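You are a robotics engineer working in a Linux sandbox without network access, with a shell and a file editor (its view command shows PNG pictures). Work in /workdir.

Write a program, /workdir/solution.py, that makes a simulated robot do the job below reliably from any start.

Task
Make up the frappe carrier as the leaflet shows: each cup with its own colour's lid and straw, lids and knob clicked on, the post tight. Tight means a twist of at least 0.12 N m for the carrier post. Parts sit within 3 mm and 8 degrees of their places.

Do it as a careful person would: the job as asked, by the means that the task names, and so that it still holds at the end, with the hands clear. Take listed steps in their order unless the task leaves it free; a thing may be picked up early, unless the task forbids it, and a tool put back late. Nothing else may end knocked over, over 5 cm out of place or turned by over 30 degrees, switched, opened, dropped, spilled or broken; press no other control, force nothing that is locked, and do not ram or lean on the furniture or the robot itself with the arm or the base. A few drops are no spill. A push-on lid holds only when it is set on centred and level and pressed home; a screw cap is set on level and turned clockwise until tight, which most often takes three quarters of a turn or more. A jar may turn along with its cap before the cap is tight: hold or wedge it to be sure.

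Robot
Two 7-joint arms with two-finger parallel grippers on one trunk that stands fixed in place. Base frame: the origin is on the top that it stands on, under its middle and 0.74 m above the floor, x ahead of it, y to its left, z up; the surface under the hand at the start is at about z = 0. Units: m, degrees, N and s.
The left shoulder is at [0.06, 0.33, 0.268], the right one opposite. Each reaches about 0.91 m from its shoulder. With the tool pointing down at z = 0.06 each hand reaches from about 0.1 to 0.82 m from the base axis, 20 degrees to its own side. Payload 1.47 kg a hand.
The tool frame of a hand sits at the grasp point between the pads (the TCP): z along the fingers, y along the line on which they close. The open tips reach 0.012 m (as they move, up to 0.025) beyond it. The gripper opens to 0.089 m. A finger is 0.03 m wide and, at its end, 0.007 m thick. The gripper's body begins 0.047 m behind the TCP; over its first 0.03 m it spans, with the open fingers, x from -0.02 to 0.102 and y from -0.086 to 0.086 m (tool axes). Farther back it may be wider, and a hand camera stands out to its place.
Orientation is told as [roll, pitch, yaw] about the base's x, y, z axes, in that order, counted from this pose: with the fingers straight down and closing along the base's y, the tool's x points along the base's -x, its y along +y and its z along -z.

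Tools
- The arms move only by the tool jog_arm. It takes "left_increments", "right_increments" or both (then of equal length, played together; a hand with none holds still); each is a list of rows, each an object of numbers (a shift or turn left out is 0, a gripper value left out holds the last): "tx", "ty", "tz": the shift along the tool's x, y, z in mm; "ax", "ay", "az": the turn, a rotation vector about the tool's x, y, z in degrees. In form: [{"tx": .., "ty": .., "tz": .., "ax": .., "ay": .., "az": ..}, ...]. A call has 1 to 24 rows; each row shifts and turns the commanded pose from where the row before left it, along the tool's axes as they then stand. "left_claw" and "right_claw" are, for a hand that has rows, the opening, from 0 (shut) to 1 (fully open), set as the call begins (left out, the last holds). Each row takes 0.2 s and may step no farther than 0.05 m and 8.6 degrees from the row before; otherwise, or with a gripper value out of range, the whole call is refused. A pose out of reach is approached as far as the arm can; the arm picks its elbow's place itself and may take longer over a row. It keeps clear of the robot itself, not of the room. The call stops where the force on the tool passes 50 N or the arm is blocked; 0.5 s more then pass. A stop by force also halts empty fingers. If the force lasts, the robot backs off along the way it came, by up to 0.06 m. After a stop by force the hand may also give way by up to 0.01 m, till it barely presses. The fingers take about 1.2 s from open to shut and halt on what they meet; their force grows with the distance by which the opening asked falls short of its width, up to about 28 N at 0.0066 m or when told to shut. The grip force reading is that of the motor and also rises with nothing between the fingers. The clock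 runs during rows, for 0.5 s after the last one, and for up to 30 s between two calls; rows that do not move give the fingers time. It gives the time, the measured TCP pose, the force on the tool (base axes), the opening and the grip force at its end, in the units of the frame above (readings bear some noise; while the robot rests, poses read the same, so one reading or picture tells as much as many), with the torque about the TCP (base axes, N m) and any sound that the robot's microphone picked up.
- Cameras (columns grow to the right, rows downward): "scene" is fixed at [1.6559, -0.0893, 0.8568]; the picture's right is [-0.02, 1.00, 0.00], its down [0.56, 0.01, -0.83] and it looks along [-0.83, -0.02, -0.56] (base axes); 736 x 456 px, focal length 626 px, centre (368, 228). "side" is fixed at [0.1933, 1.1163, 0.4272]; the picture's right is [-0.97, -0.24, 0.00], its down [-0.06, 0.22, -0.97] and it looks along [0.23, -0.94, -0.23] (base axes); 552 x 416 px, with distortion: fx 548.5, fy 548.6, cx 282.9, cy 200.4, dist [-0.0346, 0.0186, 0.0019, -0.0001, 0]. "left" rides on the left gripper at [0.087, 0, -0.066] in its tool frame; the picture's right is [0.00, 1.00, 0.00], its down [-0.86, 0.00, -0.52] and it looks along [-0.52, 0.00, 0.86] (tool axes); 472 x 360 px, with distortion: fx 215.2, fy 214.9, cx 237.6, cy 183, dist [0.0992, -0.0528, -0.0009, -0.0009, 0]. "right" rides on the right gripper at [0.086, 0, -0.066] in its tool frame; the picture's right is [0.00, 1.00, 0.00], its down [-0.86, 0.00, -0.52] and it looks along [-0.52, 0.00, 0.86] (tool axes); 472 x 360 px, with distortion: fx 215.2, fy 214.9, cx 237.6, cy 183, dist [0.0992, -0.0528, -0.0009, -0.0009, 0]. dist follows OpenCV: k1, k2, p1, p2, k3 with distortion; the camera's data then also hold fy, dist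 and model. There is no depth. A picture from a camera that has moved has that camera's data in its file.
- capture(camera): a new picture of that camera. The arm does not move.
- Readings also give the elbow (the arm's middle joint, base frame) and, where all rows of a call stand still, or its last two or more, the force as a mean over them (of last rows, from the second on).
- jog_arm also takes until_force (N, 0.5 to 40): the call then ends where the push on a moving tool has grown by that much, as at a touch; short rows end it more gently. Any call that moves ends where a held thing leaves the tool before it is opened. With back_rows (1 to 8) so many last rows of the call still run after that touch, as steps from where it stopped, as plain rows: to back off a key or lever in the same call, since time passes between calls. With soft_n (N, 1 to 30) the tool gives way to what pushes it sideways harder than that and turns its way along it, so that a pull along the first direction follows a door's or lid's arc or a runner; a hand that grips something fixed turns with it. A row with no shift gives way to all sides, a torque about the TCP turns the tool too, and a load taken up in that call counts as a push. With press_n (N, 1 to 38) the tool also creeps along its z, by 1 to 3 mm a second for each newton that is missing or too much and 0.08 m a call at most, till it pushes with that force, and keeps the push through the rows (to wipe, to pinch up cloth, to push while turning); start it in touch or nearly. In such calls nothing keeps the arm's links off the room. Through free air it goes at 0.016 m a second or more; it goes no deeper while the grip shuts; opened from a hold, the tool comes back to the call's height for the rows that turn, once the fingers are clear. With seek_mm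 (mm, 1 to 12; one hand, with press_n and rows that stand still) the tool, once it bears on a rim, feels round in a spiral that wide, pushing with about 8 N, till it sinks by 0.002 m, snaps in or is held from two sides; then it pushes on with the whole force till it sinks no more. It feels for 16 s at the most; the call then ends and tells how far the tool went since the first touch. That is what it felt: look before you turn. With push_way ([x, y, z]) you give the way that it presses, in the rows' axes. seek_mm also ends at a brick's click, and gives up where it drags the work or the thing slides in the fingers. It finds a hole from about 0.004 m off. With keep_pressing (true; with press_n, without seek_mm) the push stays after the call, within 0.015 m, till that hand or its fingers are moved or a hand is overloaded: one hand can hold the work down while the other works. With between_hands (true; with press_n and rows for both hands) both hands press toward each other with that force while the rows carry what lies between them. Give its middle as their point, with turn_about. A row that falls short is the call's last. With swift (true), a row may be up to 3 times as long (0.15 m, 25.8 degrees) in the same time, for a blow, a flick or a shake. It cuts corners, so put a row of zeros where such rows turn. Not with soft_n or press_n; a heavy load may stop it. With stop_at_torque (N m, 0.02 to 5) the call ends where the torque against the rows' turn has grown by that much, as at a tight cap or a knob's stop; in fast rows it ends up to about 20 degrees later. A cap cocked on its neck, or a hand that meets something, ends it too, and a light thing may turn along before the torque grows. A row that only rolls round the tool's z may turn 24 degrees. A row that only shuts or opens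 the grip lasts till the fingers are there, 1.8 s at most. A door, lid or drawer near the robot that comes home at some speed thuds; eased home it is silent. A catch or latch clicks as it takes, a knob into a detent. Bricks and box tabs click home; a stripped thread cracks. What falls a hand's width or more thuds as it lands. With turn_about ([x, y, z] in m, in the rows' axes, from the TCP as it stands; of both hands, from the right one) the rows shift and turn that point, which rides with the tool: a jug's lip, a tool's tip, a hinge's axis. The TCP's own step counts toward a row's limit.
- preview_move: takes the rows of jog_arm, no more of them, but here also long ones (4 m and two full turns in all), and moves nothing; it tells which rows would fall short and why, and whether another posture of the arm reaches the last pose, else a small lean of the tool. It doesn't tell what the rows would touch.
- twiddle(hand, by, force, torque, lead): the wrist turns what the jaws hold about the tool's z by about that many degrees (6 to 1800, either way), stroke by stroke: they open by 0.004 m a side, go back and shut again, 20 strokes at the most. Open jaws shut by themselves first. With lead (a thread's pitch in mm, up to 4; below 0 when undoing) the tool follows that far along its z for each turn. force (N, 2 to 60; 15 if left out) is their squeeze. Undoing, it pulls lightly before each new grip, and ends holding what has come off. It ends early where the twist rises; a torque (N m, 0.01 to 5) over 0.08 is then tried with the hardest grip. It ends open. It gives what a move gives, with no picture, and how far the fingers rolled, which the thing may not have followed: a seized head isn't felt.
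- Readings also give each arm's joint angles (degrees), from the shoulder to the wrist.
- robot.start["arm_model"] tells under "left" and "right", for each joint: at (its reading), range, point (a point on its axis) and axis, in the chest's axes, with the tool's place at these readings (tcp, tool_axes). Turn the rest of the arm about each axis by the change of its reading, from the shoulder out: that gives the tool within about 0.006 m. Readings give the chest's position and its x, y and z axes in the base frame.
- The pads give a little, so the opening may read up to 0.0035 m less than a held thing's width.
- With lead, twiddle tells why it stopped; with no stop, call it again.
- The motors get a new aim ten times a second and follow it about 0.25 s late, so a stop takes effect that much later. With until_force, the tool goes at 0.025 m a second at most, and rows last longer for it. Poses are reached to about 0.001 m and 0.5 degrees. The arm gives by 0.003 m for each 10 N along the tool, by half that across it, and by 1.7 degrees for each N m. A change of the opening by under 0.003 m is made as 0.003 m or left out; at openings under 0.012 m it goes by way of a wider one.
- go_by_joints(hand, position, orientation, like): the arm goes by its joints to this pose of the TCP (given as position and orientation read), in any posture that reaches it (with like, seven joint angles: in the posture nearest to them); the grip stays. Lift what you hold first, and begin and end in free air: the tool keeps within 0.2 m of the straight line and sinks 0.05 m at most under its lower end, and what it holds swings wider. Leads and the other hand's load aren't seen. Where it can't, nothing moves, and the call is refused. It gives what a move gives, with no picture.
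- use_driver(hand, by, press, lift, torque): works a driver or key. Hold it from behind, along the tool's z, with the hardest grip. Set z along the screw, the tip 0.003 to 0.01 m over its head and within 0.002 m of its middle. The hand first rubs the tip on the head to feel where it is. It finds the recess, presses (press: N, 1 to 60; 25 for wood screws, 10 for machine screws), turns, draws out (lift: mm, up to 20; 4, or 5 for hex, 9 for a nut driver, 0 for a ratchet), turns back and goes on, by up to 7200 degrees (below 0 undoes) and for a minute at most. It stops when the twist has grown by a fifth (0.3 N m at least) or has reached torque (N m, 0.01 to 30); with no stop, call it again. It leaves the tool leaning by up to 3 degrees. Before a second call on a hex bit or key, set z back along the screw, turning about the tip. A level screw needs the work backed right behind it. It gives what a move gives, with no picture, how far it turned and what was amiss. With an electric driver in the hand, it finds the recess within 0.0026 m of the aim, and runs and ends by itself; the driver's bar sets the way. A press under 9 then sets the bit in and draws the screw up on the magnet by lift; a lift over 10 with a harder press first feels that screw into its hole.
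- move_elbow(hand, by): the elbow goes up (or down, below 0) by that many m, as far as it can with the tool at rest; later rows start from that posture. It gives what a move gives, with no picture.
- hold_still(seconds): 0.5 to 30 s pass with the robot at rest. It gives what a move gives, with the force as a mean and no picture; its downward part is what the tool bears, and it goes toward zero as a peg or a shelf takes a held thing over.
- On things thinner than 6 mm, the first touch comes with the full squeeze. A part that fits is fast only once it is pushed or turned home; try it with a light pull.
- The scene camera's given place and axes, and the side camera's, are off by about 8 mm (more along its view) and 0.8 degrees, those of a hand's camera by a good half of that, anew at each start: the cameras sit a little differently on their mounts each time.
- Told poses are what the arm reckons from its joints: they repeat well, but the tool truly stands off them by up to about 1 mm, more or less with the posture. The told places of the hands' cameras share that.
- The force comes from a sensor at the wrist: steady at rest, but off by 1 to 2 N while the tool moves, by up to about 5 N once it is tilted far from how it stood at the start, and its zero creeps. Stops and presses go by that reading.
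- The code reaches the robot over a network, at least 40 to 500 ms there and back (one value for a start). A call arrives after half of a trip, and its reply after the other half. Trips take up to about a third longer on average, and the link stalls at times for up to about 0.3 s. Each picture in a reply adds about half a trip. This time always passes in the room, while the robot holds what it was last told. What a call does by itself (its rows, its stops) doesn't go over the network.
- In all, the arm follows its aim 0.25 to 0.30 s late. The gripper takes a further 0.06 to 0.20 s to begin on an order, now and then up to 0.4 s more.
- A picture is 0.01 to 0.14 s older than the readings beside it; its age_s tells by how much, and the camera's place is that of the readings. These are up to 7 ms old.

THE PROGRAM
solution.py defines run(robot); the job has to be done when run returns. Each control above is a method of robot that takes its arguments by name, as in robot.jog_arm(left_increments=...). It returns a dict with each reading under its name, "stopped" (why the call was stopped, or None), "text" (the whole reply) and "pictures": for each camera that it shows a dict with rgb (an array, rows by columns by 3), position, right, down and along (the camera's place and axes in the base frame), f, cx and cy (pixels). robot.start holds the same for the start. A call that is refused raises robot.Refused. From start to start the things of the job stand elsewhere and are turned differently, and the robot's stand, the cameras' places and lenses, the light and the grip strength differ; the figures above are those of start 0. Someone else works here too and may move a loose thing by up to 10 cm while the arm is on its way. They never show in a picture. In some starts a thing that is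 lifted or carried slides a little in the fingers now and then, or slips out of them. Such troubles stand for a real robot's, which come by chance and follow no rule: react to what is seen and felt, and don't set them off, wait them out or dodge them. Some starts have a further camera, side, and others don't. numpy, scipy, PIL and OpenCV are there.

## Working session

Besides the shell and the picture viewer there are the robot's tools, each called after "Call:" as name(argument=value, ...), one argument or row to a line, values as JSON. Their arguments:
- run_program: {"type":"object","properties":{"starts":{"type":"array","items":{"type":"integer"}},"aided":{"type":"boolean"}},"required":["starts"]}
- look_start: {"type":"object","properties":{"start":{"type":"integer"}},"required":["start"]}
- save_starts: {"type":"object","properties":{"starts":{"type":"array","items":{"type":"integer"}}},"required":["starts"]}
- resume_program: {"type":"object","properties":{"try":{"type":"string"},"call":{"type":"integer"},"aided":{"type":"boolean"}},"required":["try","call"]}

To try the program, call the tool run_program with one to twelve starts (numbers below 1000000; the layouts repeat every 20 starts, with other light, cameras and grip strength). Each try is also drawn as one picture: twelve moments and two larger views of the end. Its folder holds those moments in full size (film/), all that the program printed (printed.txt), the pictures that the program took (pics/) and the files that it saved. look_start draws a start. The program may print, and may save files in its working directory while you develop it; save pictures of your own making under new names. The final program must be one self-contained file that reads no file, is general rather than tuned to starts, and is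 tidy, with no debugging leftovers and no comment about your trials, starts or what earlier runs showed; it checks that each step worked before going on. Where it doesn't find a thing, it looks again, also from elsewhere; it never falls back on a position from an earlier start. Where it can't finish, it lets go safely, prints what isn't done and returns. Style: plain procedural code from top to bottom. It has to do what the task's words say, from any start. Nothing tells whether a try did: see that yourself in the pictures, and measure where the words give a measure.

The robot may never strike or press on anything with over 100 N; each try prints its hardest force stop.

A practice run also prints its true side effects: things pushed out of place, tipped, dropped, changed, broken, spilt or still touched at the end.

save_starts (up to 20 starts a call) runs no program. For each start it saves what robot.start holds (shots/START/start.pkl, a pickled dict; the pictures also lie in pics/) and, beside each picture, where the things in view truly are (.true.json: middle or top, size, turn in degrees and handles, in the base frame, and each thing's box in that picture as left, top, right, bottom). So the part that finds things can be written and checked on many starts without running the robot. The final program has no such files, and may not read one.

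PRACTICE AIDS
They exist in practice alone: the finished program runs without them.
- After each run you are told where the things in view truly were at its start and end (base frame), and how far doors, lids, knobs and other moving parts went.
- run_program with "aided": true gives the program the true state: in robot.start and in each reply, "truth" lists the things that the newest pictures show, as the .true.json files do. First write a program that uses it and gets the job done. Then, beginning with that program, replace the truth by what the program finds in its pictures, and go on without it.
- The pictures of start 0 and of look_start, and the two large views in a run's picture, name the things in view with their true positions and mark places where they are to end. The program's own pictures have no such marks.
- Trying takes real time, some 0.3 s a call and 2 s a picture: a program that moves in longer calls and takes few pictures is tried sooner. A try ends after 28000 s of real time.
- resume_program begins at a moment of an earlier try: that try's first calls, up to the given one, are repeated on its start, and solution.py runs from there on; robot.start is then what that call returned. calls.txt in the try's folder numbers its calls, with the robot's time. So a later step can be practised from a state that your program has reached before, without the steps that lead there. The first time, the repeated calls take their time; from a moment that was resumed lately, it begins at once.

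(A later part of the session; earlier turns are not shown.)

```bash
            found = find(thing, state['views'], spots)
            if found[0] > 0.38:
                adopt(thing, found, state['views'])
    if things['post']['p'] is not None:
        state['fixtures'].append((*things['post']['p'][:2], 0.006, 0.022))


def look_round(count=3):
    """Takes pictures of both ends of the mat."""
    mat = things['mat']
    for end in sorted((mat['p'] + 0.28 * mat['a'], mat['p'] - 0.28 * mat['a']), key=lambda end: end[1]):
        views = []
        while len(views) < count:
            views.append(look_at(end, 0.34, views, lowest=0.23))


def seek(thing):
    """Looks for a part that isn't where it was: first round its last place, then over the whole table."""
    last, thing['p'], thing['moved'] = thing['p'], None, state['count']
    if last is not None:
        last = np.r_[last[:2], 0.02]
        for _ in range(2):
            look_at(last, 0.32, views_of(thing), lowest=0.2)
        found = find(thing, views_of(thing), spots_round(last, 0.16, 0.004), 1)
        if found[0] > 0.55:
            return adopt(thing, found, views_of(thing))
    for point in (things['mat']['p'], (things['mat']['p'] + shoulder() * [1, 1, 0]) / 2):
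        look_at(point, 0.4, views_of(thing), lowest=0.25)
    look_round(2)
    found = find(thing, views_of(thing), table_spots(0.004, 0.1), 1)
    if found[0] < 0.42:
        raise RuntimeError(f"the {thing['name']} is nowhere to be seen")
    return adopt(thing, found, views_of(thing))


def review(view, target):
    """Follows other loose parts that this picture shows to have moved."""
    for thing in parts():
        if thing is not target and not thing.get('placed') and np.linalg.norm(middle(thing) - view['eye']) < 0.45:
            score, sight = match(thing, [view])
            if sight > 0.7 and score < 0.2:
                found = search(thing, [view], spots_round(thing['p'], 0.13, 0.003))
                if found[0] > 0.6 and np.linalg.norm(found[1] - thing['p']) > 0.008:
                    thing['moved'] = view['number'] - 1
                    adopt(thing, found, [view])


def locate(thing):
    """Measures a loose part from the hand's pose above it; tells whether the hand is still in place to take it."""
    view, before = look(), (middle(thing), thing['a'])
    review(view, thing)
    fit(thing, [view], (0.004, 0.004, 1e-4, 1e-4, 1e-4, 1e-4), (6, 4, 2))
    score = match(thing, [view])[0]
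    if score < 0.4 or np.linalg.norm(middle(thing) - before[0]) > 0.008:
        found = find(thing, [view], spots_round(before[0], 0.13, 0.003))
        thing['moved'] = view['number'] - 1
        if found[0] < 0.5:
            seek(thing)
        else:
            adopt(thing, found, [view])
        return False
    rim = ground(thing['p'] + 0.5 * SHAPES[thing['kind']][1, 0] * level(np.arange(8) * np.pi / 4))
    if score < 0.62 or tilt(thing['a']) > 1 or np.ptp(rim) > 0:
        if thing.get('studied', -1) < thing.get('moved', 0):
            views = [view, look_at(middle(thing), 0.2, [view])]
            views.append(look_at(middle(thing), 0.2, views))
            adopt(thing, find(thing, views, spots_round(middle(thing), 0.015, 0.003), 1), views)
            thing['studied'] = state['count']
            return False
    fit(thing, [view], (0.003, 0.003, 3e-4) + (0.01 if tilt(thing['a']) > 1 else 1e-4,) * 3, pivot=middle(thing))
    return True


def measure_grip(thing, view, play):
    """Measures how the part sits between the fingers, allowing for a slide or a swivel."""
    place, turn = view['tool']
    pivot, hidden = place + turn[:, 2] * (finger_reach(thing['width']) - 0.008), [cover(view, thing)]
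    p, a, unmoved = thing['p'], thing['a'], None
    for spread, count in ((0.1, 200), (1, 2500), (0.35, 600), (0.12, 300)):
        noise = random.normal(size=(count, 3)) * spread * random.uniform(0.2, 1.2, (count, 1)) * (0.005, 0.009, 0.2)
        noise[0] = 0
        swivel = turned(noise[:, 2:] * turn[:, 1])
        feet, axes = pivot + swivel @ (p - pivot) + noise[:, :2] @ turn[:, ::2].T, swivel @ a
        scores = rate(thing, feet, axes, [view], hidden, 100)[0]
        p, a, unmoved = feet[np.argmax(scores)], axes[np.argmax(scores)], unmoved or scores.max()
    if scores.max() > unmoved + 0.05:
        thing['p'], thing['a'], play = p, a, (0.003, 0.003, 0.08)
    fit(thing, [view], (play[0], 0.0007, play[1], 0.015, play[2], 0.015), axes=turn, pivot=pivot)
    thing['held'], view['load'] = ((thing['p'] - place) @ turn, thing['a'] @ turn), slices(thing)
    return match(thing, [view])[0]


def measure_carrier(view):
    """Brings the carrier's pose up to date, and with it that of the parts on it; tells whether it was seen."""
    carrier = things['carrier']
    placed = [(thing, (thing['p'] - carrier['p']) @ frame(carrier)) for thing in parts() if thing.get('placed')]

    def take_along():
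        for thing, local in placed:
            thing['p'] = on_carrier(*local)

    before = carrier['p'], carrier['a']
    fit(carrier, [view], (0.002, 0.002, 1e-5, 1e-5, 1e-5, 0.01), (4, 2, 1.5))
    take_along()
    score, sight = match(carrier, [view])
    if score < 0.45 and sight > 0.1:
        spots = np.tile(spots_round(before[0], 0.12, 0.004), (4, 1))
        found = search(carrier, [view], spots, axes=unit(before[1] + random.normal(size=(len(spots), 3)) * [0.2, 0.2, 0]))
        carrier['p'], carrier['a'] = found[1:] if found[0] > max(0.45, score + 0.1) else before
        take_along()
        fit(carrier, [view], (0.002, 0.002, 1e-5, 1e-5, 1e-5, 0.01))
        take_along()
    return match(carrier, [view])[0] > 0.35
E
cat > src/e_job.py <<'E'


# ---------------------------------------------------------------- taking and putting

LID_OVERLAP = 0.006
CUP_FLOOR = 0.002


def seat_of(thing):
    """The part that this one is set on; None if that is the carrier."""
    below = {'knob': 'post', 'lid': thing['colour'] + ' cup', 'straw': thing['colour'] + ' lid'}
    return things[below[thing['kind']]] if thing['kind'] in below else None


def goal(thing):
    """Where the part's foot belongs, and how far above that it begins to go in."""
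    kind, below = thing['kind'], seat_of(thing)
    if kind == 'post':
        return on_carrier(0, 0, SLABS['carrier'][2]), 0.011
    if kind == 'knob':
        return below['p'] + 0.15 * below['a'], 0.012
    if kind == 'lid':
        return below['p'] + (size(below)[1] - LID_OVERLAP) * below['a'], LID_OVERLAP
    if kind == 'straw':
        top = below['p'] + size(below)[1] * below['a']
        return np.r_[top[:2], WELL_FLOOR + CUP_FLOOR], top[2] - WELL_FLOOR - CUP_FLOOR
    well = POT_WELLS[int(thing['name'][-1]) - 1] if kind == 'pot' else {**CUP_WELLS, **TIN_WELLS}[thing['colour']]
    return on_carrier(*well, WELL_FLOOR), SLABS['carrier'][2] - WELL_FLOOR


@functools.lru_cache(None)
def holds(kind):
    """The ways to hold a part: its foot and axis in tool axes, its width, the tool's lean and a cost."""
    ways, (radii, heights) = [], SHAPES[kind][1:-1].T
    for rank, (height, width, depth) in enumerate(GRIPS[kind]):
        for lean in (0, 10, 20, 30, 45, 60, 75, 90, -10, -20, -30, -45, -60, -75, -90):
            axis = -np.array([np.sin(np.radians(lean)), 0, np.cos(np.radians(lean))])
            for aside in (0, 0.008, -0.008):
                foot = [aside, 0, finger_reach(width) - depth] - height * axis
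                points = np.vstack(hand_points(width)) - foot
                along = points @ axis
                room = np.linalg.norm(points - along[:, None] * axis, axis=1) - np.interp(along - 0.001, heights, radii, -1, -1)
                if room.min() > -0.0015:
                    ways.append((foot, axis, width, abs(lean), abs(lean) / 100 + 0.25 * rank + 0.3 * (aside != 0)))
    return [np.array(column) for column in zip(*ways)]


def opening(width):
    return min(FULL_GAP, width + 0.014)


def hold_costs(thing, p, a, maps, wanted=True):
    """For each way to hold the part at this pose: the cost of the best tool pose, and that pose."""
    feet, axes, widths, _, _ = holds(thing['kind'])
    places, turns = tool_poses(p, a, feet, axes)
    costs = np.full(len(places), np.inf)
    chosen = np.repeat(np.broadcast_to(wanted, len(feet)), 24)
    costs[chosen] = pose_costs(places[chosen], turns[chosen], opening(widths.max()), maps)
    best = np.arange(len(feet)) * 24 + costs.reshape(-1, 24).argmin(1)
    return costs[best], places[best], turns[best]


def free_spots(thing, maps):
    """A few level, open spots within easy reach where the part can be set down, the best first."""
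    spots = table_spots(0.02, 0)
    round_it = spots[:, None] + 0.05 * level(np.arange(8) * np.pi / 4)[:, :2]
    floor = ground(spots)
    room = [headroom(maps[48], np.dstack([points, np.broadcast_to(0.009, points.shape[:2])])) > 0 for points in (spots[:, None], round_it)]
    reach = np.linalg.norm(spots - shoulder()[:2], axis=1)
    costs = np.linalg.norm(spots - thing['p'][:2], axis=1) + 0.4 * ~room[1] + 4 * np.clip(np.abs(reach - 0.47) - 0.12, 0, 1)
    costs += 4 * np.clip(0.12 - on_top(spots), 0, 1)
    costs[~room[0] | (np.ptp(ground(round_it), axis=1) > 0) | (floor > 0.01)] = np.inf
    chosen = []
    while np.isfinite(costs.min()) and len(chosen) < 3:
        chosen.append(spots[np.argmin(costs)])
        costs[np.linalg.norm(spots - chosen[-1], axis=1) < 0.09] = np.inf
    return chosen


def resting_axes(thing, spot):
    """How the part can be left at a spot: standing, or else lying, in a few directions."""
    (foot, top) = SHAPES[thing['kind']][1], SHAPES[thing['kind']][np.argmax(SHAPES[thing['kind']][:, 0])]
    slope = np.arctan2(top[0] - foot[0], max(top[1], 0.01))
    heading = np.arctan2(*(shoulder()[:2] - spot)[::-1]) + np.radians([0, 60, -60, 180])
    return [UP] * (thing['kind'] != 'straw'), list(np.cos(slope) * level(heading) + np.sin(slope) * UP) * (thing['kind'] != 'lid')


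def plan(thing):
    """How to take a part: the tool's pose, the part's width there, and where to leave it if it can't go straight in."""
    maps = obstacles(thing)
    _, _, widths, leans, own = holds(thing['kind'])
    here, places, turns = hold_costs(thing, thing['p'], thing['a'], maps)
    there = hold_costs(thing, goal(thing)[0], UP, maps, leans <= LEANS[thing['kind']])[0] + own
    total, stop, standing = here + there, None, there
    for lying, spot in [(lying, spot) for lying in (0, 1) for spot in free_spots(thing, maps)] if np.isinf(total.min()) else []:
        for axis in resting_axes(thing, spot)[lying]:
            foot = rest(thing, spot[None], axis[None])[0]
            costs = hold_costs(thing, foot, axis, maps)[0]
            if np.isfinite((costs + (standing if lying else there)).min()):
                standing = standing if lying else np.minimum(standing, costs)
                total, stop = here + costs + own, (foot, axis)
            if np.isfinite(total.min()):
                break
        if np.isfinite(total.min()):
            break
    if np.isinf(total.min()):
        raise RuntimeError(f"there is no way to take the {thing['name']}")
    best = np.argmin(total)
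    return places[best], turns[best], widths[best], stop


def take(thing):
    """Grips a part and lifts it off; returns where it has to be set down first, if anywhere."""
    for _ in range(6):
        if thing['p'] is None:
            seek(thing)
        place, turn, width, stop = plan(thing)
        travel(place + 0.06 * UP, turn, opening(width))
        before = thing['p'], thing['a']
        if locate(thing):
            break
    else:
        raise RuntimeError(f"the {thing['name']} can't be made out")
    twist = turned(np.cross(before[1], thing['a']))
    place, turn = thing['p'] + twist @ (place - before[0]), twist @ turn
    follow([(place + 0.055 * UP, turn)])
    thing['moved'], thing['placed'] = state['count'], False
    follow([(place + 0.012 * UP, turn)], step=0.005, until_force=5)
    if reading('position')[2] < place[2] + 0.016:
        follow([(place, turn)], step=0.003, until_force=5)
    if reading('position')[2] > place[2] + 0.003:
        raise RuntimeError(f"the fingers met something on their way to the {thing['name']}")
    set_gap(0)
    if not 0.5 * width < reading('finger_gap') + 0.001 < width + 0.005:
        raise RuntimeError(f"the fingers did not close on the {thing['name']}")
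    place, turn = tool_pose()
    foot, axis = (thing['p'] - place) @ turn, thing['a'] @ turn
    thing['held'], thing['width'] = (foot * [1, 0, 1], unit(axis * [1, 0, 1])), width
    if measure_grip(thing, look(), (0.0015, 0.001, 0.02)) < 0.3:
        raise RuntimeError(f"what the fingers hold doesn't look like the {thing['name']}")
    if thing['kind'] in ('post', 'straw') and tilt(thing['a']) < 20:
        expect(rise(0.04, step=0.008))
    return stop


def aim(thing, p, a):
    """The tool's pose, nearest to its present one, that puts the held part's foot at p and its axis along a."""
    turn = tool_pose()[1]
    axis = np.cross(turn @ thing['held'][1], a)
    turn = turned(unit(axis) * np.arcsin(min(1, np.linalg.norm(axis)))) @ turn
    return p - turn @ thing['held'][0], turn


def carry(thing, p, a, height):
    """Takes the held part to this height over a pose, with the hand turned so that it can come down; False if it can't."""
    places, turns = tool_poses(p, a, *(np.array([value]) for value in thing['held']))
    costs = pose_costs(places, turns, opening(thing['width']), obstacles())
    costs += 0.05 * (1 - turns[:, :, 0] @ tool_pose()[1][:, 0])
    if np.isfinite(costs.min()):
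        travel(places[np.argmin(costs)] + height * UP, turns[np.argmin(costs)])
    return np.isfinite(costs.min())


def let_go(thing):
    """Opens the fingers and takes the hand up from the part."""
    load()
    thing['held'], thing['moved'] = None, state['count']
    set_gap(opening(thing['width']))
    expect(rise(0.06, step=0.012))


def set_down(thing, stop=None):
    """Leaves the held part at a free spot."""
    stops = [stop] if stop else []
    for lying, spot in [(lying, spot) for lying in (0, 1) for spot in free_spots(thing, obstacles())]:
        stops += [(rest(thing, spot[None], axis[None])[0], axis) for axis in resting_axes(thing, spot)[lying]]
    for p, a in stops:
        if carry(thing, p, a, 0.025):
            measure_grip(thing, look(), (0.001, 0.001, 0.02))
            follow([aim(thing, p + 0.015 * UP, a)], step=0.01)
            follow([aim(thing, p - 0.003 * UP, a)], step=0.0015, until_force=2.5)
            let_go(thing)
            thing['p'], thing['a'] = np.r_[thing['p'][:2], p[2]], a
            return
    raise RuntimeError(f"there is no free spot for the {thing['name']}")


def line_up(thing):
    """Brings the held part right over its seat, going by pictures of both; False if the grip doesn't allow it."""
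    clear = 0.035 if thing['kind'] in ('lid', 'knob') else 0.014
    for attempt in range(5):
        p, depth = goal(thing)
        if tilt(-thing['held'][1]) > LEANS[thing['kind']] or not carry(thing, p, UP, depth + clear):
            return False
        view, expected = look(), thing['p']
        held = measure_grip(thing, view, (0.001, 0.001, 0.02))
        if not measure_carrier(view):
            return False
        if seat_of(thing):
            fit(seat_of(thing), [view], (0.0015, 0.0015, 1e-4, 1e-4, 1e-4, 1e-4))
        if held > 0.3 and np.linalg.norm(goal(thing)[0] - p) + np.linalg.norm(thing['p'] - expected) < 0.005 and tilt(thing['a']) < 4:
            return True
    return False


def lower(thing):
    """Lets the held part down into its seat; tells how far above its goal it came to rest."""
    p, depth = goal(thing)
    follow([aim(thing, p + (depth + 0.009) * UP, UP)], step=0.008)
    follow([aim(thing, p + (depth + 0.003) * UP, UP)], step=0.002, until_force=4)
    if depth > 0.03 and not follow([aim(thing, p + (depth - 0.008) * UP, UP)], step=0.0015, until_force=3):
        follow([aim(thing, p + 0.008 * UP, UP)], step=0.005, until_force=4)
    if depth < 0.03 or load()['p'][2] < p[2] + 0.012:
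        follow([aim(thing, p - 0.004 * UP, UP)], step=0.0012, until_force=3)
    return load()['p'][2] - p[2]


def clicked():
    return 'click' in str(state['reply'].get('heard'))


def press(thing):
    """Pushes the held lid or knob home; tells whether it clicked."""
    for force in (12, 12, 8):
        if not clicked():
            rise(-0.012, step=0.001, until_force=force)
    home = clicked()
    rise(min(0.012, max(0, reading('contact_force')[2]) * 0.0003), step=0.003)
    return home


def tighten(post):
    """Screws the post down until the wrist feels it tight."""
    for _ in range(4):
        reply = call('twiddle', hand=state['hand'], by=1080, lead=1.25, torque=0.2)
        if 'torque asked' in str(reply['stopped']):
            return True
    return False


def sits(thing):
    """Looks whether a part stands in its place."""
    view = look()
    measure_carrier(view)
    p = goal(thing)[0]
    thing['p'], thing['a'] = p, UP
    fit(thing, [view], (0.003, 0.003, 0.001, 0.01, 0.01, 0.01), (4, 3, 2, 1.5))
    return match(thing, [view])[0] > 0.4 and np.linalg.norm(thing['p'] - p) < 0.0035 and tilt(thing['a']) < 5


def put_in(thing):
    """Puts the held part in its place and makes it fast; False if it has to be gripped anew first."""
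    for _ in range(3):
        if not line_up(thing):
            return False
        short = lower(thing)
        if short < {'post': 0.007, 'knob': 0.009, 'lid': 0.009}.get(thing['kind'], 0.004):
            if thing['kind'] not in ('knob', 'lid') or press(thing):
                break
        print(f"The {thing['name']} did not go in; trying again.")
        expect(rise(goal(thing)[1] + 0.01, step=0.008))
    else:
        return False
    thing['placed'] = True
    if thing['kind'] == 'post':
        load()
        thing['held'] = None
        thing['placed'] = tighten(thing)
    let_go(thing)
    thing['placed'] = thing['placed'] and sits(thing)
    return True


def recover():
    """After a mishap: frees the hand, keeping a part that it still holds."""
    thing = load()
    if thing and reading('finger_gap') < 0.4 * thing['width']:
        thing['held'], thing['moved'] = None, state['count']
        rise(0.05, step=0.02)
        seek(thing)
    elif thing:
        rise(0.04, step=0.01)
    else:
        set_gap(reading('finger_gap') + 0.012)
        rise(0.07, step=0.012)


def bring(thing):
    """Brings one part to its place, by way of free spots where the grip has to change."""
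    mishap = False
    for _ in range(8):
        try:
            if mishap:
                mishap = False
                recover()
            stop = None if thing.get('held') else take(thing)
            if stop or not put_in(thing):
                set_down(thing, stop)
            if thing.get('placed'):
                return True
        except RuntimeError as trouble:
            print(f"{thing['name']}: {trouble}")
            mishap = True
    return False


def run(robot):
    state.update(robot=robot, reply=robot.start, count=0, views=[], fixtures=list(STAND),
                 mount={name: np.zeros(6) for name in ('left', 'right', 'scene')},
                 white={name: np.array([133.0, 122.0, 110.0]) for name in ('left', 'right', 'scene')})
    list_things()
    for state['hand'] in ('left', 'right'):
        rise(max(0, 0.4 - reading('position')[2]))
    state['hand'] = 'left'
    park()
    state['hand'] = 'right'
    go_by_joints(shoulder() * [1, 1, 0] + [0.25, 0.1, 0.42], upright_tool(0.4))
    survey()
    for kind in ('post', 'knob', 'pot', 'tin', 'cup', 'lid', 'straw'):
        for thing in [thing for thing in things.values() if thing['kind'] == kind]:
            if not bring(thing):
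                print(f"Not done: the {thing['name']} and all after it.")
                return
    rise(0.1)
    print('All parts are in place.')
E
cat > wrap.py <<'E'
# dev wrapper: runs the built program with logging (not part of the final program)
import os
os.environ['OMP_NUM_THREADS']=os.environ['OPENBLAS_NUM_THREADS']='1'
import sys,time,pickle,traceback,types,builtins
sys.path.insert(0,'/workdir')
import numpy as np, cv2
cv2.setNumThreads(1)
import dev
def make(src):
    M=types.ModuleType('main'); open('built.py','w').write(src); exec(compile(src,'built.py','exec'),M.__dict__); return M
def run_logged(robot,src,entry=None):
    M=make(src); F=open('log.txt','w',buffering=1); D={'depth':0,'truth':[],'n':0,'t0':time.time(),'view':None}
    def log(*a): print(f"{D['n']:4d} {M.state.get('reply',{}).get('clock',0):6.1f}"+' '*D['depth'],*a,file=F)
    def short(x):
        if isinstance(x,dict): return x.get('name') or 'v%s'%x.get('number')
        if isinstance(x,np.ndarray): return str(x.round(4).tolist()) if x.size<=3 else '..'
        if isinstance(x,(tuple,list)): return '('+','.join(short(y) for y in x[:4])+')'
        if isinstance(x,(float,np.floating)): return '%.4f'%x
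        return str(x)
    class R:
        start=robot.start; Refused=robot.Refused
        def __getattr__(s,name):
            def f(**k):
                try: r=getattr(robot,name)(**k)
                finally: D['n']+=1
                if name=='capture': D['truth']=r.get('truth',[]) or []; return r
                h=M.state['hand']; rows=k.get(h+'_increments')
                log('>',name,len(rows) if rows else '',{a:round(b,2) for a,b in k.items() if isinstance(b,(int,float))} or '',r[h+'_position'],r[h+'_orientation'],'gap',r[h+'_finger_gap'],'F',r[h+'_contact_force'],'q',[round(x) for x in r[h+'_joint angles']],r.get('heard') or '',('STOP '+r['stopped']) if r['stopped'] else '')
                return r
            return f
    def err(t):
        if t['p'] is None or t['kind'] not in M.SHAPES: return ''
        q=dev.true_for(M,t,D['truth']) if D['truth'] else None
        o=f"p {t['p'].round(4)} tilt {M.tilt(t['a']):.1f}"
        if t.get('held'): o+=f" held {(t['held'][0]*1000).round(1)} {np.degrees(np.arctan2(-t['held'][1][0],-t['held'][1][2])):.1f}"
        return o+(f" ERR {((M.middle(t)-q['centre'])*1000).round(1)} true tilt {q['tilt']}" if q else '')
    def wrap(name,pic=False):
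        g=getattr(M,name)
        def f(*a,**k):
            if name not in QUIET: log(name,*[short(x) for x in a[:2]])
            D['depth']+=1; t0=time.process_time()
            try: r=g(*a,**k)
            finally: D['depth']-=1
            t=a[0] if a and isinstance(a[0],dict) and 'kind' in a[0] else None; extra=''
            if name=='look': D['view']=r; return r
            if pic and D['view'] is not None and D['view']['tool']:
                v=D['view']; c=t or M.things['carrier']
                if c['p'] is not None: extra='m %.2f/%.1f v%d'%(*M.match(c,[v]),v['number'])
                if name=='measure_carrier': extra+=f" c {c['p'][:2].round(4)} {np.degrees(np.arctan2(c['a'][1],c['a'][0])):.2f}"
                cv2.imwrite('v%03d.jpg'%v['number'],dev.draw(M,v,M.things.values(),2),[1,88])
            log('=',name,short(r),t['name'] if t else '',err(t) if t else '',extra,'cpu %.1f'%(time.process_time()-t0) if time.process_time()-t0>2 else '')
            if name=='survey':
                log('mount',{h:(m*1000).round(1).tolist() for h,m in M.state['mount'].items()},M.state['white'])
                try: D['truth']=D['all']
                except KeyError: pass
                for x in M.things.values(): log('  ',x['name'],'%.2f'%x.get('score',0),err(x) or short((x['p'],x['a'])))
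            if name in('survey','bring'):
                keep={k:v for k,v in M.state.items() if k not in('robot','views','reply')}
                pickle.dump((M.things,keep),open('state_%d.pkl'%D['n'],'wb'))
                if name=='bring': log('CHECKPOINT',D['n'],t['name'])
            return r
        setattr(M,name,f)
    QUIET={'look','adopt','measure_grip','measure_carrier','plan','sits','locate','find'}
    for n in 'survey seek take plan set_down line_up lower press tighten put_in recover bring adopt look look_at find'.split():
        if hasattr(M,n): wrap(n)
    for n in 'locate measure_grip measure_carrier sits'.split(): wrap(n,True)
    D['all']=robot.start.get('truth') or []
    def pr(*a): log('PRINT',*a); builtins.print(*a)
    M.print=pr
    try: (entry or (lambda M,r:M.run(r)))(M,R())
    except Exception: log(traceback.format_exc()); builtins.print(traceback.format_exc()[-600:])
    log('END cpu %.0f real %.0f'%(time.process_time(),time.time()-D['t0']))
E
cat > mk.py <<'E'
import sys; sys.path.insert(0,'/workdir')
import dev
src=dev.build(); compile(src,'x','exec')
if sys.argv[1:]==['final']: open('/workdir/solution.py','w').write(src)
else:
    extra=open(sys.argv[1]).read() if sys.argv[1:] else 'entry=None\n'
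    open('/workdir/solution.py','w').write("import sys\nsys.path.insert(0,'/workdir')\nimport wrap\nSRC="+repr(src)+"\n"+extra+"def run(robot):\n    wrap.run_logged(robot,SRC,entry)\n")
E
python3 - <<'E'
s=open('/workdir/src/d_look.py').read()
s=s.replace("if thing in straws and all(","if thing['kind'] == 'straw' and all(")
open('/workdir/src/d_look.py','w').write(s)
E
cat > fake.py <<'E'
# kinematic stand-in for offline planning tests
from dev import *
class Fake:
    class Refused(Exception): pass
    def __init__(s,n): s.start=start(n)
def setup(M,s):
    th,st=pickle.load(open(f'/workdir/tmp/su{s}.pkl','rb')); M.things.clear(); M.things.update(th); M.state.update(st)
    r=Fake(s); M.state.update(robot=r,reply=r.start,hand='right',fixtures=list(M.STAND),count=0,views=[])
    T=truth(s)
    for t in M.things.values():
        if t['kind'] in('straw','tin','knob'):
            q=true_for(M,t,T); t['a']=M.UP; t['p']=np.array(q['centre'])-[0,0,M.size(t)[1]/2]
    P=np.array([t['p'] for t in M.things.values() if t['kind']=='straw'])*[1,1,0]; M.things['rack'].update(p=P.mean(0),a=M.unit(P[1]-P[3]))
if __name__=='__main__':
    M=load()
    for s in map(int,sys.argv[1:]):
        setup(M,s); o=f'{s}:'; t0=time.time()
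        if s==13: M.things['leaflet'].update(p=np.array([0.5052,-0.409,0]),a=M.level(2.4392))
        for kind in ('post','knob','pot','tin','cup','lid','straw'):
            for t in [t for t in M.things.values() if t['kind']==kind]:
                o+=f" | {t['name'][0]}{kind}"
                for k in range(4):
                    try: p,R,w,stop=M.plan(t)
                    except RuntimeError as e: o+=' FAIL'; break
                    a=t['a']@R; o+=f" t{M.tilt(-R[:,2]):.0f}/l{np.degrees(np.arctan2(-a[0],-a[2])):.0f}"
                    if not stop: break
                    t['p'],t['a']=stop; o+=f" >{t['p'][:2].round(2)}{M.tilt(t['a']):.0f}"
                t['p'],t['a'],t['placed']=M.goal(t)[0],M.UP,True
        print(o,round(time.time()-t0),flush=True)
E
export OMP_NUM_THREADS=1 OPENBLAS_NUM_THREADS=1; (timeout 500 python3 fake.py 1 13 2 4 5 6 > tmp/o1 2>&1 & timeout 500 python3 fake.py 7 8 12 15 18 19 > tmp/o2 2>&1; wait); cat tmp/o1 tmp/o2
```

```text
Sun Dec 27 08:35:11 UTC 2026
1: | ppost t0/l-0 | kknob t0/l-0 | mpot t0/l-0 | mpot t10/l-10 | mpot t0/l-0 | mpot t0/l0 | stin t0/l-0 | ctin t10/l10 | rcup t20/l20 | ycup t15/l90 >[ 0.4  -0.29]87 t31/l60 >[ 0.35 -0.29]0 t20/l20 | gcup t20/l20 | bcup t20/l20 | rlid t0/l0 | ylid t0/l-0 | glid t10/l10 | blid t0/l0 | rstraw t0/l-0 | ystraw t0/l-0 | gstraw t0/l-0 | bstraw t0/l-0 15
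13: | ppost t0/l-0 | kknob t10/l10 | mpot t0/l-0 | mpot t20/l20 | mpot t20/l20 | mpot t1/l-20 | stin t0/l-0 | ctin t10/l10 | rcup t20/l20 | ycup t20/l20 | gcup t4/l45 | bcup t5/l60 >[ 0.61 -0.33]0 t30/l30 | rlid t0/l0 | ylid t0/l-0 | glid t0/l-0 | blid t20/l-20 >[ 0.65 -0.33]0 t0/l-0 | rstraw t0/l-0 | ystraw t0/l-0 | gstraw t0/l-0 | bstraw t0/l-0 13
2: | ppost t0/l-0 | kknob t30/l30 >[0.16 0.25]0 t0/l-0 | mpot t0/l-0 | mpot t0/l0 | mpot t0/l0 | mpot t20/l20 | stin t0/l-0 | ctin t10/l10 | rcup t15/l90 >[ 0.65 -0.31]87 t44/l45 | ycup t20/l20 | gcup t20/l20 | bcup t1/l90 >[ 0.67 -0.33]87 t44/l45 | rlid t0/l0 | ylid t20/l-20 >[ 0.64 -0.31]0 t0/l-0 | glid t0/l-0 | blid t10/l10 | rstraw t0/l-0 | ystraw t0/l-0 | gstraw t0/l-0 | bstraw t0/l-0 18
4: | ppost t0/l-0 | kknob t0/l-0 | mpot t0/l-0 | mpot t0/l0 | mpot t20/l20 | mpot t0/l0 | stin t10/l10 | ctin t10/l10 | rcup t20/l20 | ycup t20/l20 | gcup t20/l20 | bcup t32/l90 >[ 0.63 -0.37]87 t44/l-45 | rlid t0/l0 | ylid t0/l-0 | glid t20/l-20 >[ 0.6  -0.35]0 t0/l-0 | blid t0/l0 | rstraw t0/l-0 | ystraw t0/l-0 | gstraw t0/l-0 | bstraw t0/l-0 15
5: | ppost t0/l0 | kknob t10/l10 | mpot t10/l-10 | mpot t0/l-0 | mpot t20/l20 | mpot FAIL | stin t0/l-0 | ctin t10/l10 | rcup t20/l20 | ycup t20/l20 | gcup t20/l20 | bcup t20/l20 | rlid t0/l0 | ylid t0/l0 | glid t20/l-20 >[ 0.64 -0.33]0 t0/l-0 | blid t0/l0 | rstraw t0/l-0 | ystraw t0/l-0 | gstraw t0/l-0 | bstraw t0/l-0 16
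6: | ppost t0/l-0 | kknob t0/l-0 | mpot t0/l0 | mpot t10/l-10 | mpot t1/l-20 | mpot t10/l10 | stin t10/l10 | ctin t10/l10 | rcup t20/l20 | ycup t20/l20 | gcup t20/l20 | bcup t30/l30 | rlid t0/l-0 | ylid t20/l-20 >[ 0.66 -0.29]0 t0/l-0 | glid t30/l-30 >[ 0.64 -0.31]0 t0/l-0 | blid t0/l-0 | rstraw t0/l-0 | ystraw t0/l-0 | gstraw t0/l-0 | bstraw t0/l-0 16
7: | ppost t0/l0 | kknob t10/l10 | mpot t0/l-0 | mpot t0/l0 | mpot t20/l20 | mpot t0/l0 | stin t20/l20 | ctin t10/l10 | rcup t20/l20 | ycup t20/l20 | gcup t20/l20 | bcup t20/l20 | rlid t0/l0 | ylid t0/l-0 | glid t20/l-20 >[ 0.64 -0.31]0 t0/l-0 | blid t0/l0 | rstraw t0/l-0 | ystraw t0/l-0 | gstraw t0/l-0 | bstraw t0/l-0 13
8: | ppost t0/l-0 | kknob t10/l10 | mpot t0/l0 | mpot t0/l0 | mpot t0/l0 | mpot t0/l-0 | stin t10/l10 | ctin t10/l10 | rcup t20/l20 | ycup t1/l90 >[ 0.71 -0.29]87 t12/l75 >[ 0.66 -0.29]0 t20/l20 | gcup t20/l20 | bcup t20/l20 | rlid t8/l10 | ylid t10/l10 | glid t30/l-30 >[ 0.64 -0.31]0 t0/l-0 | blid t10/l10 | rstraw t0/l-0 | ystraw t0/l-0 | gstraw t0/l-0 | bstraw t0/l-0 16
12: | ppost t0/l-0 | kknob t0/l-0 | mpot t10/l-10 | mpot t10/l-10 | mpot t0/l0 | mpot t10/l-10 | stin t20/l20 | ctin t10/l10 | rcup t20/l20 | ycup t20/l20 | gcup t51/l45 | bcup t30/l30 | rlid t15/l0 | ylid t10/l-10 | glid t45/l-45 >[ 0.64 -0.31]0 t0/l-0 | blid t20/l-20 >[ 0.64 -0.35]0 t0/l-0 | rstraw t0/l-0 | ystraw t0/l-0 | gstraw t0/l-0 | bstraw t0/l-0 14
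15: | ppost t0/l-0 | kknob t10/l10 | mpot t10/l-10 | mpot t20/l20 | mpot t1/l-20 | mpot t5/l-20 | stin t20/l20 | ctin t10/l10 | rcup t20/l20 | ycup t20/l20 | gcup t20/l20 | bcup t1/l90 >[ 0.67 -0.33]87 t44/l45 | rlid t0/l-0 | ylid t10/l10 | glid t20/l-20 >[ 0.64 -0.31]0 t0/l-0 | blid t0/l0 | rstraw t0/l-0 | ystraw t0/l-0 | gstraw t0/l-0 | bstraw t0/l-0 15
18: | ppost t0/l0 | kknob t20/l20 >[0.29 0.03]0 t10/l10 | mpot t0/l-0 | mpot t0/l-0 | mpot t20/l20 | mpot t0/l0 | stin t10/l10 | ctin t0/l-0 | rcup t20/l20 | ycup t20/l20 | gcup t20/l20 | bcup t15/l75 >[ 0.6  -0.33]87 t44/l45 | rlid t0/l0 | ylid t0/l0 | glid t10/l10 | blid t0/l-0 | rstraw t0/l-0 | ystraw t0/l-0 | gstraw t0/l-0 | bstraw t0/l-0 16
19: | ppost t0/l-0 | kknob t0/l-0 | mpot t0/l0 | mpot t0/l-0 | mpot t10/l10 | mpot t40/l30 | stin t10/l-10 | ctin t0/l-0 | rcup t20/l20 | ycup t20/l20 | gcup t20/l20 | bcup t2/l45 | rlid t0/l-0 | ylid t0/l-0 | glid t10/l10 | blid t0/l0 | rstraw t0/l-0 | ystraw t0/l-0 | gstraw t0/l-0 | bstraw t0/l-0 13
```

```bash
cd /workdir && ls && wc -l src/*.py mk.py wrap.py dev.py && cat src/a_kit.py
```

```text
base0.py
dev.py
fake.py
geo.py
geo2.py
mk.py
pics
runs
shots
solution.py
src
start0
t1.py
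tmp
tools.py
wrap.py
  200 src/a_kit.py
  338 src/b_see.py
  257 src/c_arm.py
  234 src/d_look.py
  325 src/e_job.py
    7 mk.py
   72 wrap.py
   34 dev.py
 1467 total
"""Makes up the frappe carrier: post, knob, milk pots, tins, cups, lids and straws, in the leaflet's order.

Every part is a known solid of revolution. It is found by matching its outline and colour in the
hand camera's pictures, and it is looked at again before it is gripped, before it is put in, and after.
Lengths are in metres and in the base frame unless a comment says otherwise.
"""
import functools

import cv2
import numpy as np
from scipy.spatial.transform import Rotation

UP = np.array([0.0, 0.0, 1.0])
COLOURS = ('red', 'yellow', 'green', 'blue')

# Ranges of hue, saturation and brightness; the mat counts as neutral and of brightness 1.
PAINTS = {
    'red': ((-6, 10), (0.4, 1.1), (0.15, 4)),
    'yellow': ((43, 58), (0.5, 1.1), (0.15, 4)),
    'green': ((85, 150), (0.2, 1.1), (0.15, 4)),
    'blue': ((205, 245), (0.22, 1.1), (0.15, 4)),
    'pink': ((-28, -8), (0.2, 0.45), (0.5, 1.4)),
    'brown': ((11, 25), (0.17, 0.6), (0.2, 0.9)),
    'wood': ((27, 37), (0.28, 0.58), (0.6, 2)),
    'white': ((-90, 330), (-1, 0.18), (1.1, 4)),
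    'ink': ((-90, 330), (0.28, 1.1), (0.1, 4)),
    'grey': ((-90, 330), (-1, 0.28), (0.5, 4)),
}

# Corners of each part's profile: radius, height, how plain that ring is when it is no silhouette,
# and the paint of the face that begins there ('own' is the part's colour).
PROFILES = {
    'post': [(0, 0, 0, 'own'), (0.01, 0, 0.5, 'own'), (0.01, 0.15, 1, 'own'), (0.004, 0.15, 0.3, None),
             (0.004, 0.162, 0.3, None), (0, 0.162, 0, None)],
    'knob': [(0, 0, 0, 'own'), (0.0105, 0, 0.5, 'own'), (0.0105, 0.014, 0, None), (0.018, 0.018, 0.2, 'own'),
             (0.018, 0.028, 0.2, None), (0.013, 0.033, 0.5, 'own'), (0, 0.033, 0, None)],
    'pot': [(0, 0, 0, 'own'), (0.014, 0, 0.5, 'own'), (0.0165, 0.027, 0, None), (0.0175, 0.028, 1, None),
            (0.0153, 0.028, 0.5, 'white'), (0, 0.028, 0, None)],
    'tin': [(0, 0, 0, 'own'), (0.0185, 0, 0.5, 'own'), (0.0185, 0.057, 0, None), (0.0195, 0.057, 1, None),
            (0.0195, 0.068, 0.7, 'grey'), (0, 0.068, 0, None)],
    'cup': [(0, 0, 0, 'own'), (0.023, 0, 0.5, 'own'), (0.0275, 0.1, 0, None), (0.0257, 0.1, 1, 'own'),
            (0, 0.1, 0, None)],
    'lid': [(0, 0, 0, 'own'), (0.03, 0, 0.3, None), (0.03, 0.009, 0.3, 'own'), (0.0125, 0.009, 0.3, 'own'),
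            (0.0125, 0.023, 0.4, None), (0.006, 0.023, 1, None), (0, 0.023, 0, None)],
    'straw': [(0, 0, 0, None), (0.004, 0, 0, 'own'), (0.004, 0.15, 0.5, None), (0, 0.15, 0, None)],
}
SHAPES = {kind: np.array([row[:2] for row in rows], float) for kind, rows in PROFILES.items()}

# The carrier's own x points to its blue and green end, its y to the red and blue side.
CUP_WELLS = {'red': (-0.046, 0.044), 'yellow': (-0.046, -0.044), 'green': (0.046, -0.044), 'blue': (0.046, 0.044)}
TIN_WELLS = {'brown': (-0.112, 0.0), 'pink': (0.112, 0.0)}
POT_WELLS = [(-0.112, -0.056), (-0.112, 0.056), (0.112, -0.056), (0.112, 0.056)]
WELL_FLOOR = 0.016
# Half length, half width and the height of the top of the flat things.
SLABS = {'mat': (0.44, 0.16, 0.008), 'carrier': (0.14, 0.0825, 0.0275), 'rack': (0.073, 0.012, 0.04)}
# The leaflet: half width, length up its slope, the slope's angle and the height of its foot.
LEAFLET = (0.21, 0.297, np.radians(60), 0.01)

# Where a part may be gripped: the height on its axis, its width there, and how deep that point lies between the pads.
GRIPS = {
    'post': [(0.128, 0.02, 0.016), (0.128, 0.02, 0.007)],
    'knob': [(0.023, 0.036, 0.010), (0.023, 0.036, 0.006)],
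    'pot': [(0.0265, 0.035, 0.009), (0.0265, 0.035, 0.006)],
    'tin': [(0.061, 0.039, 0.014), (0.061, 0.039, 0.008)],
    'cup': [(0.092, 0.055, 0.012), (0.078, 0.054, 0.012)],
    'lid': [(0.018, 0.025, 0.007), (0.019, 0.025, 0.005)],
    'straw': [(0.138, 0.008, 0.008), (0.138, 0.008, 0.0025)],
}
# How far the tool may lean from a part's axis while it puts the part in its place (degrees).
LEANS = {'post': 62, 'knob': 12, 'pot': 47, 'tin': 47, 'cup': 47, 'lid': 12, 'straw': 92}
# The hand behind the fingers, as boxes in tool axes: palm, body, plug, camera, its stalk, wrist.
HAND = [[(-0.02, -0.052, -0.077), (0.02, 0.052, -0.047)], [(-0.0375, -0.052, -0.15), (0.0375, 0.052, -0.077)],
        [(-0.057, -0.035, -0.118), (-0.0375, 0.035, -0.076)], [(0.07, -0.024, -0.1), (0.113, 0.024, -0.053)],
        [(0.0375, -0.015, -0.155), (0.09, 0.015, -0.085)], [(-0.042, -0.042, -0.22), (0.042, 0.042, -0.15)]]
# The robot's own mast, its foot and its padding: x, y, radius, top.
STAND = [(0.0, 0.0, 0.025, 0.9), (0.0, 0.0, 0.06, 0.1), (-0.03, 0.13, 0.075, 0.06)]
FULL_GAP = 0.089

# What is known so far. A thing is a dict: p is the middle of its foot and a its axis
# (for a flat thing, its own x); p is None while it is not known where it is.
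things = {}
state = {}
random = np.random.default_rng(0)


# ---------------------------------------------------------------- geometry

def unit(v):
    return v / np.maximum(np.linalg.norm(v, axis=-1, keepdims=True), 1e-9)


def turned(vector):
    """The rotation matrices of rotation vectors."""
    vector = np.asarray(vector, float)
    return Rotation.from_rotvec(vector.reshape(-1, 3)).as_matrix().reshape(vector.shape[:-1] + (3, 3))


def level(angle):
    """Level unit vectors with these headings."""
    angle = np.asarray(angle, float)
    return np.stack([np.cos(angle), np.sin(angle), 0 * angle], -1)


def frame(flat):
    return np.stack([flat['a'], np.cross(UP, flat['a']), UP], 1)


def on_carrier(x, y, z):
    return things['carrier']['p'] + frame(things['carrier']) @ [x, y, z]


def size(thing):
    """Greatest radius and height of a part."""
    return SHAPES[thing['kind']].max(0)


def middle(thing):
    return thing['p'] + thing['a'] * size(thing)[1] / 2


def tilt(axis):
    return np.degrees(np.arccos(np.clip(axis[..., 2], -1, 1)))


def parts():
    """The parts whose place is known."""
    return [t for t in things.values() if t['kind'] in SHAPES and t['p'] is not None]


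def inside(name, xy):
    """How far points lie inside the outline of a flat thing."""
    slab = things[name]
    local = np.abs((xy[..., :2] - slab['p'][:2]) @ frame(slab)[:2, :2])
    return np.minimum(SLABS[name][0] - local[..., 0], SLABS[name][1] - local[..., 1])


def ground(xy):
    height = np.zeros(xy.shape[:-1])
    for name in ('mat', 'carrier'):
        if things[name]['p'] is not None:
            height[inside(name, xy) > 0] = SLABS[name][2]
    return height


def rings(shape, axis, count=12):
    """Points round the corners of a profile, from the part's foot; each ring begins at its lowest point."""
    low = unit(np.cross(axis, np.cross(axis, UP + [1e-6, 0, 0])))
    angle = np.arange(count)[:, None] * 2 * np.pi / count
    spokes = np.cos(angle) * low[..., None, :] + np.sin(angle) * np.cross(axis, low)[..., None, :]
    return shape[:, 0, None, None] * spokes[..., None, :, :] + shape[:, 1, None, None] * axis[..., None, None, :]


def rest(thing, xy, axes):
    """The foot points of a thing that rests on the ground with these axes and its middle over these points."""
    if thing['kind'] not in SHAPES:
        return np.column_stack([xy, np.zeros(len(xy))])
    foot = xy - axes[:, :2] * size(thing)[1] / 2
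    shape = SHAPES[thing['kind']][1:-1]
    rim = rings(shape, axes, 4).reshape(len(xy), -1, 3)
    return np.column_stack([foot, (ground(foot[:, None] + rim[..., :2]) - rim[..., 2]).max(1)])


@functools.lru_cache(None)
def piece_rims(kind):
    """Radius and height of both rims of each of the short pieces that make up a part."""
    shape, rims = SHAPES[kind][1:-1], []
    for low, high in zip(shape, shape[1:]):
        cuts = np.linspace(low, high, int(np.ceil((high[1] - low[1]) / 0.02)) + 1)
        rims += [rim for pair in zip(cuts, cuts[1:]) for rim in pair]
    return np.array(rims)


def slices(thing):
    """A part as a stack of short pieces, each given by 24 points on its two rims."""
    return thing['p'] + rings(piece_rims(thing['kind']), thing['a']).reshape(-1, 24, 3)


def slab_corners(name):
    signs = np.array([[1, 1, 1], [1, -1, 1], [-1, -1, 1], [-1, 1, 1]])
    return things[name]['p'] + (signs * SLABS[name]) @ frame(things[name]).T


def on_leaflet(across, up):
    """Points of the leaflet's face in its own frame."""
    across, up = np.broadcast_arrays(across, up)
    return np.stack([across, up * np.cos(LEAFLET[2]), LEAFLET[3] + up * np.sin(LEAFLET[2])], -1)


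def finger_reach(gap):
    """How far the finger tips reach beyond the TCP at this opening."""
    return np.sqrt(0.055 ** 2 - (gap / 2 - 0.009) ** 2) - 0.03


def finger_boxes(gap):
    """Both fingers as boxes in tool axes: tips, middles, knuckles."""
    end, y = finger_reach(gap), gap / 2
    boxes = [[(-0.015, y, end - 0.018), (0.015, y + 0.008, end)],
             [(-0.015, y, end - 0.042), (0.015, y + 0.017, end - 0.018)],
             [(-0.015, y, -0.077), (0.015, y + 0.042, end - 0.042)]]
    return np.array([np.array(box) * [1, side, 1] for box in boxes for side in (1, -1)])
```

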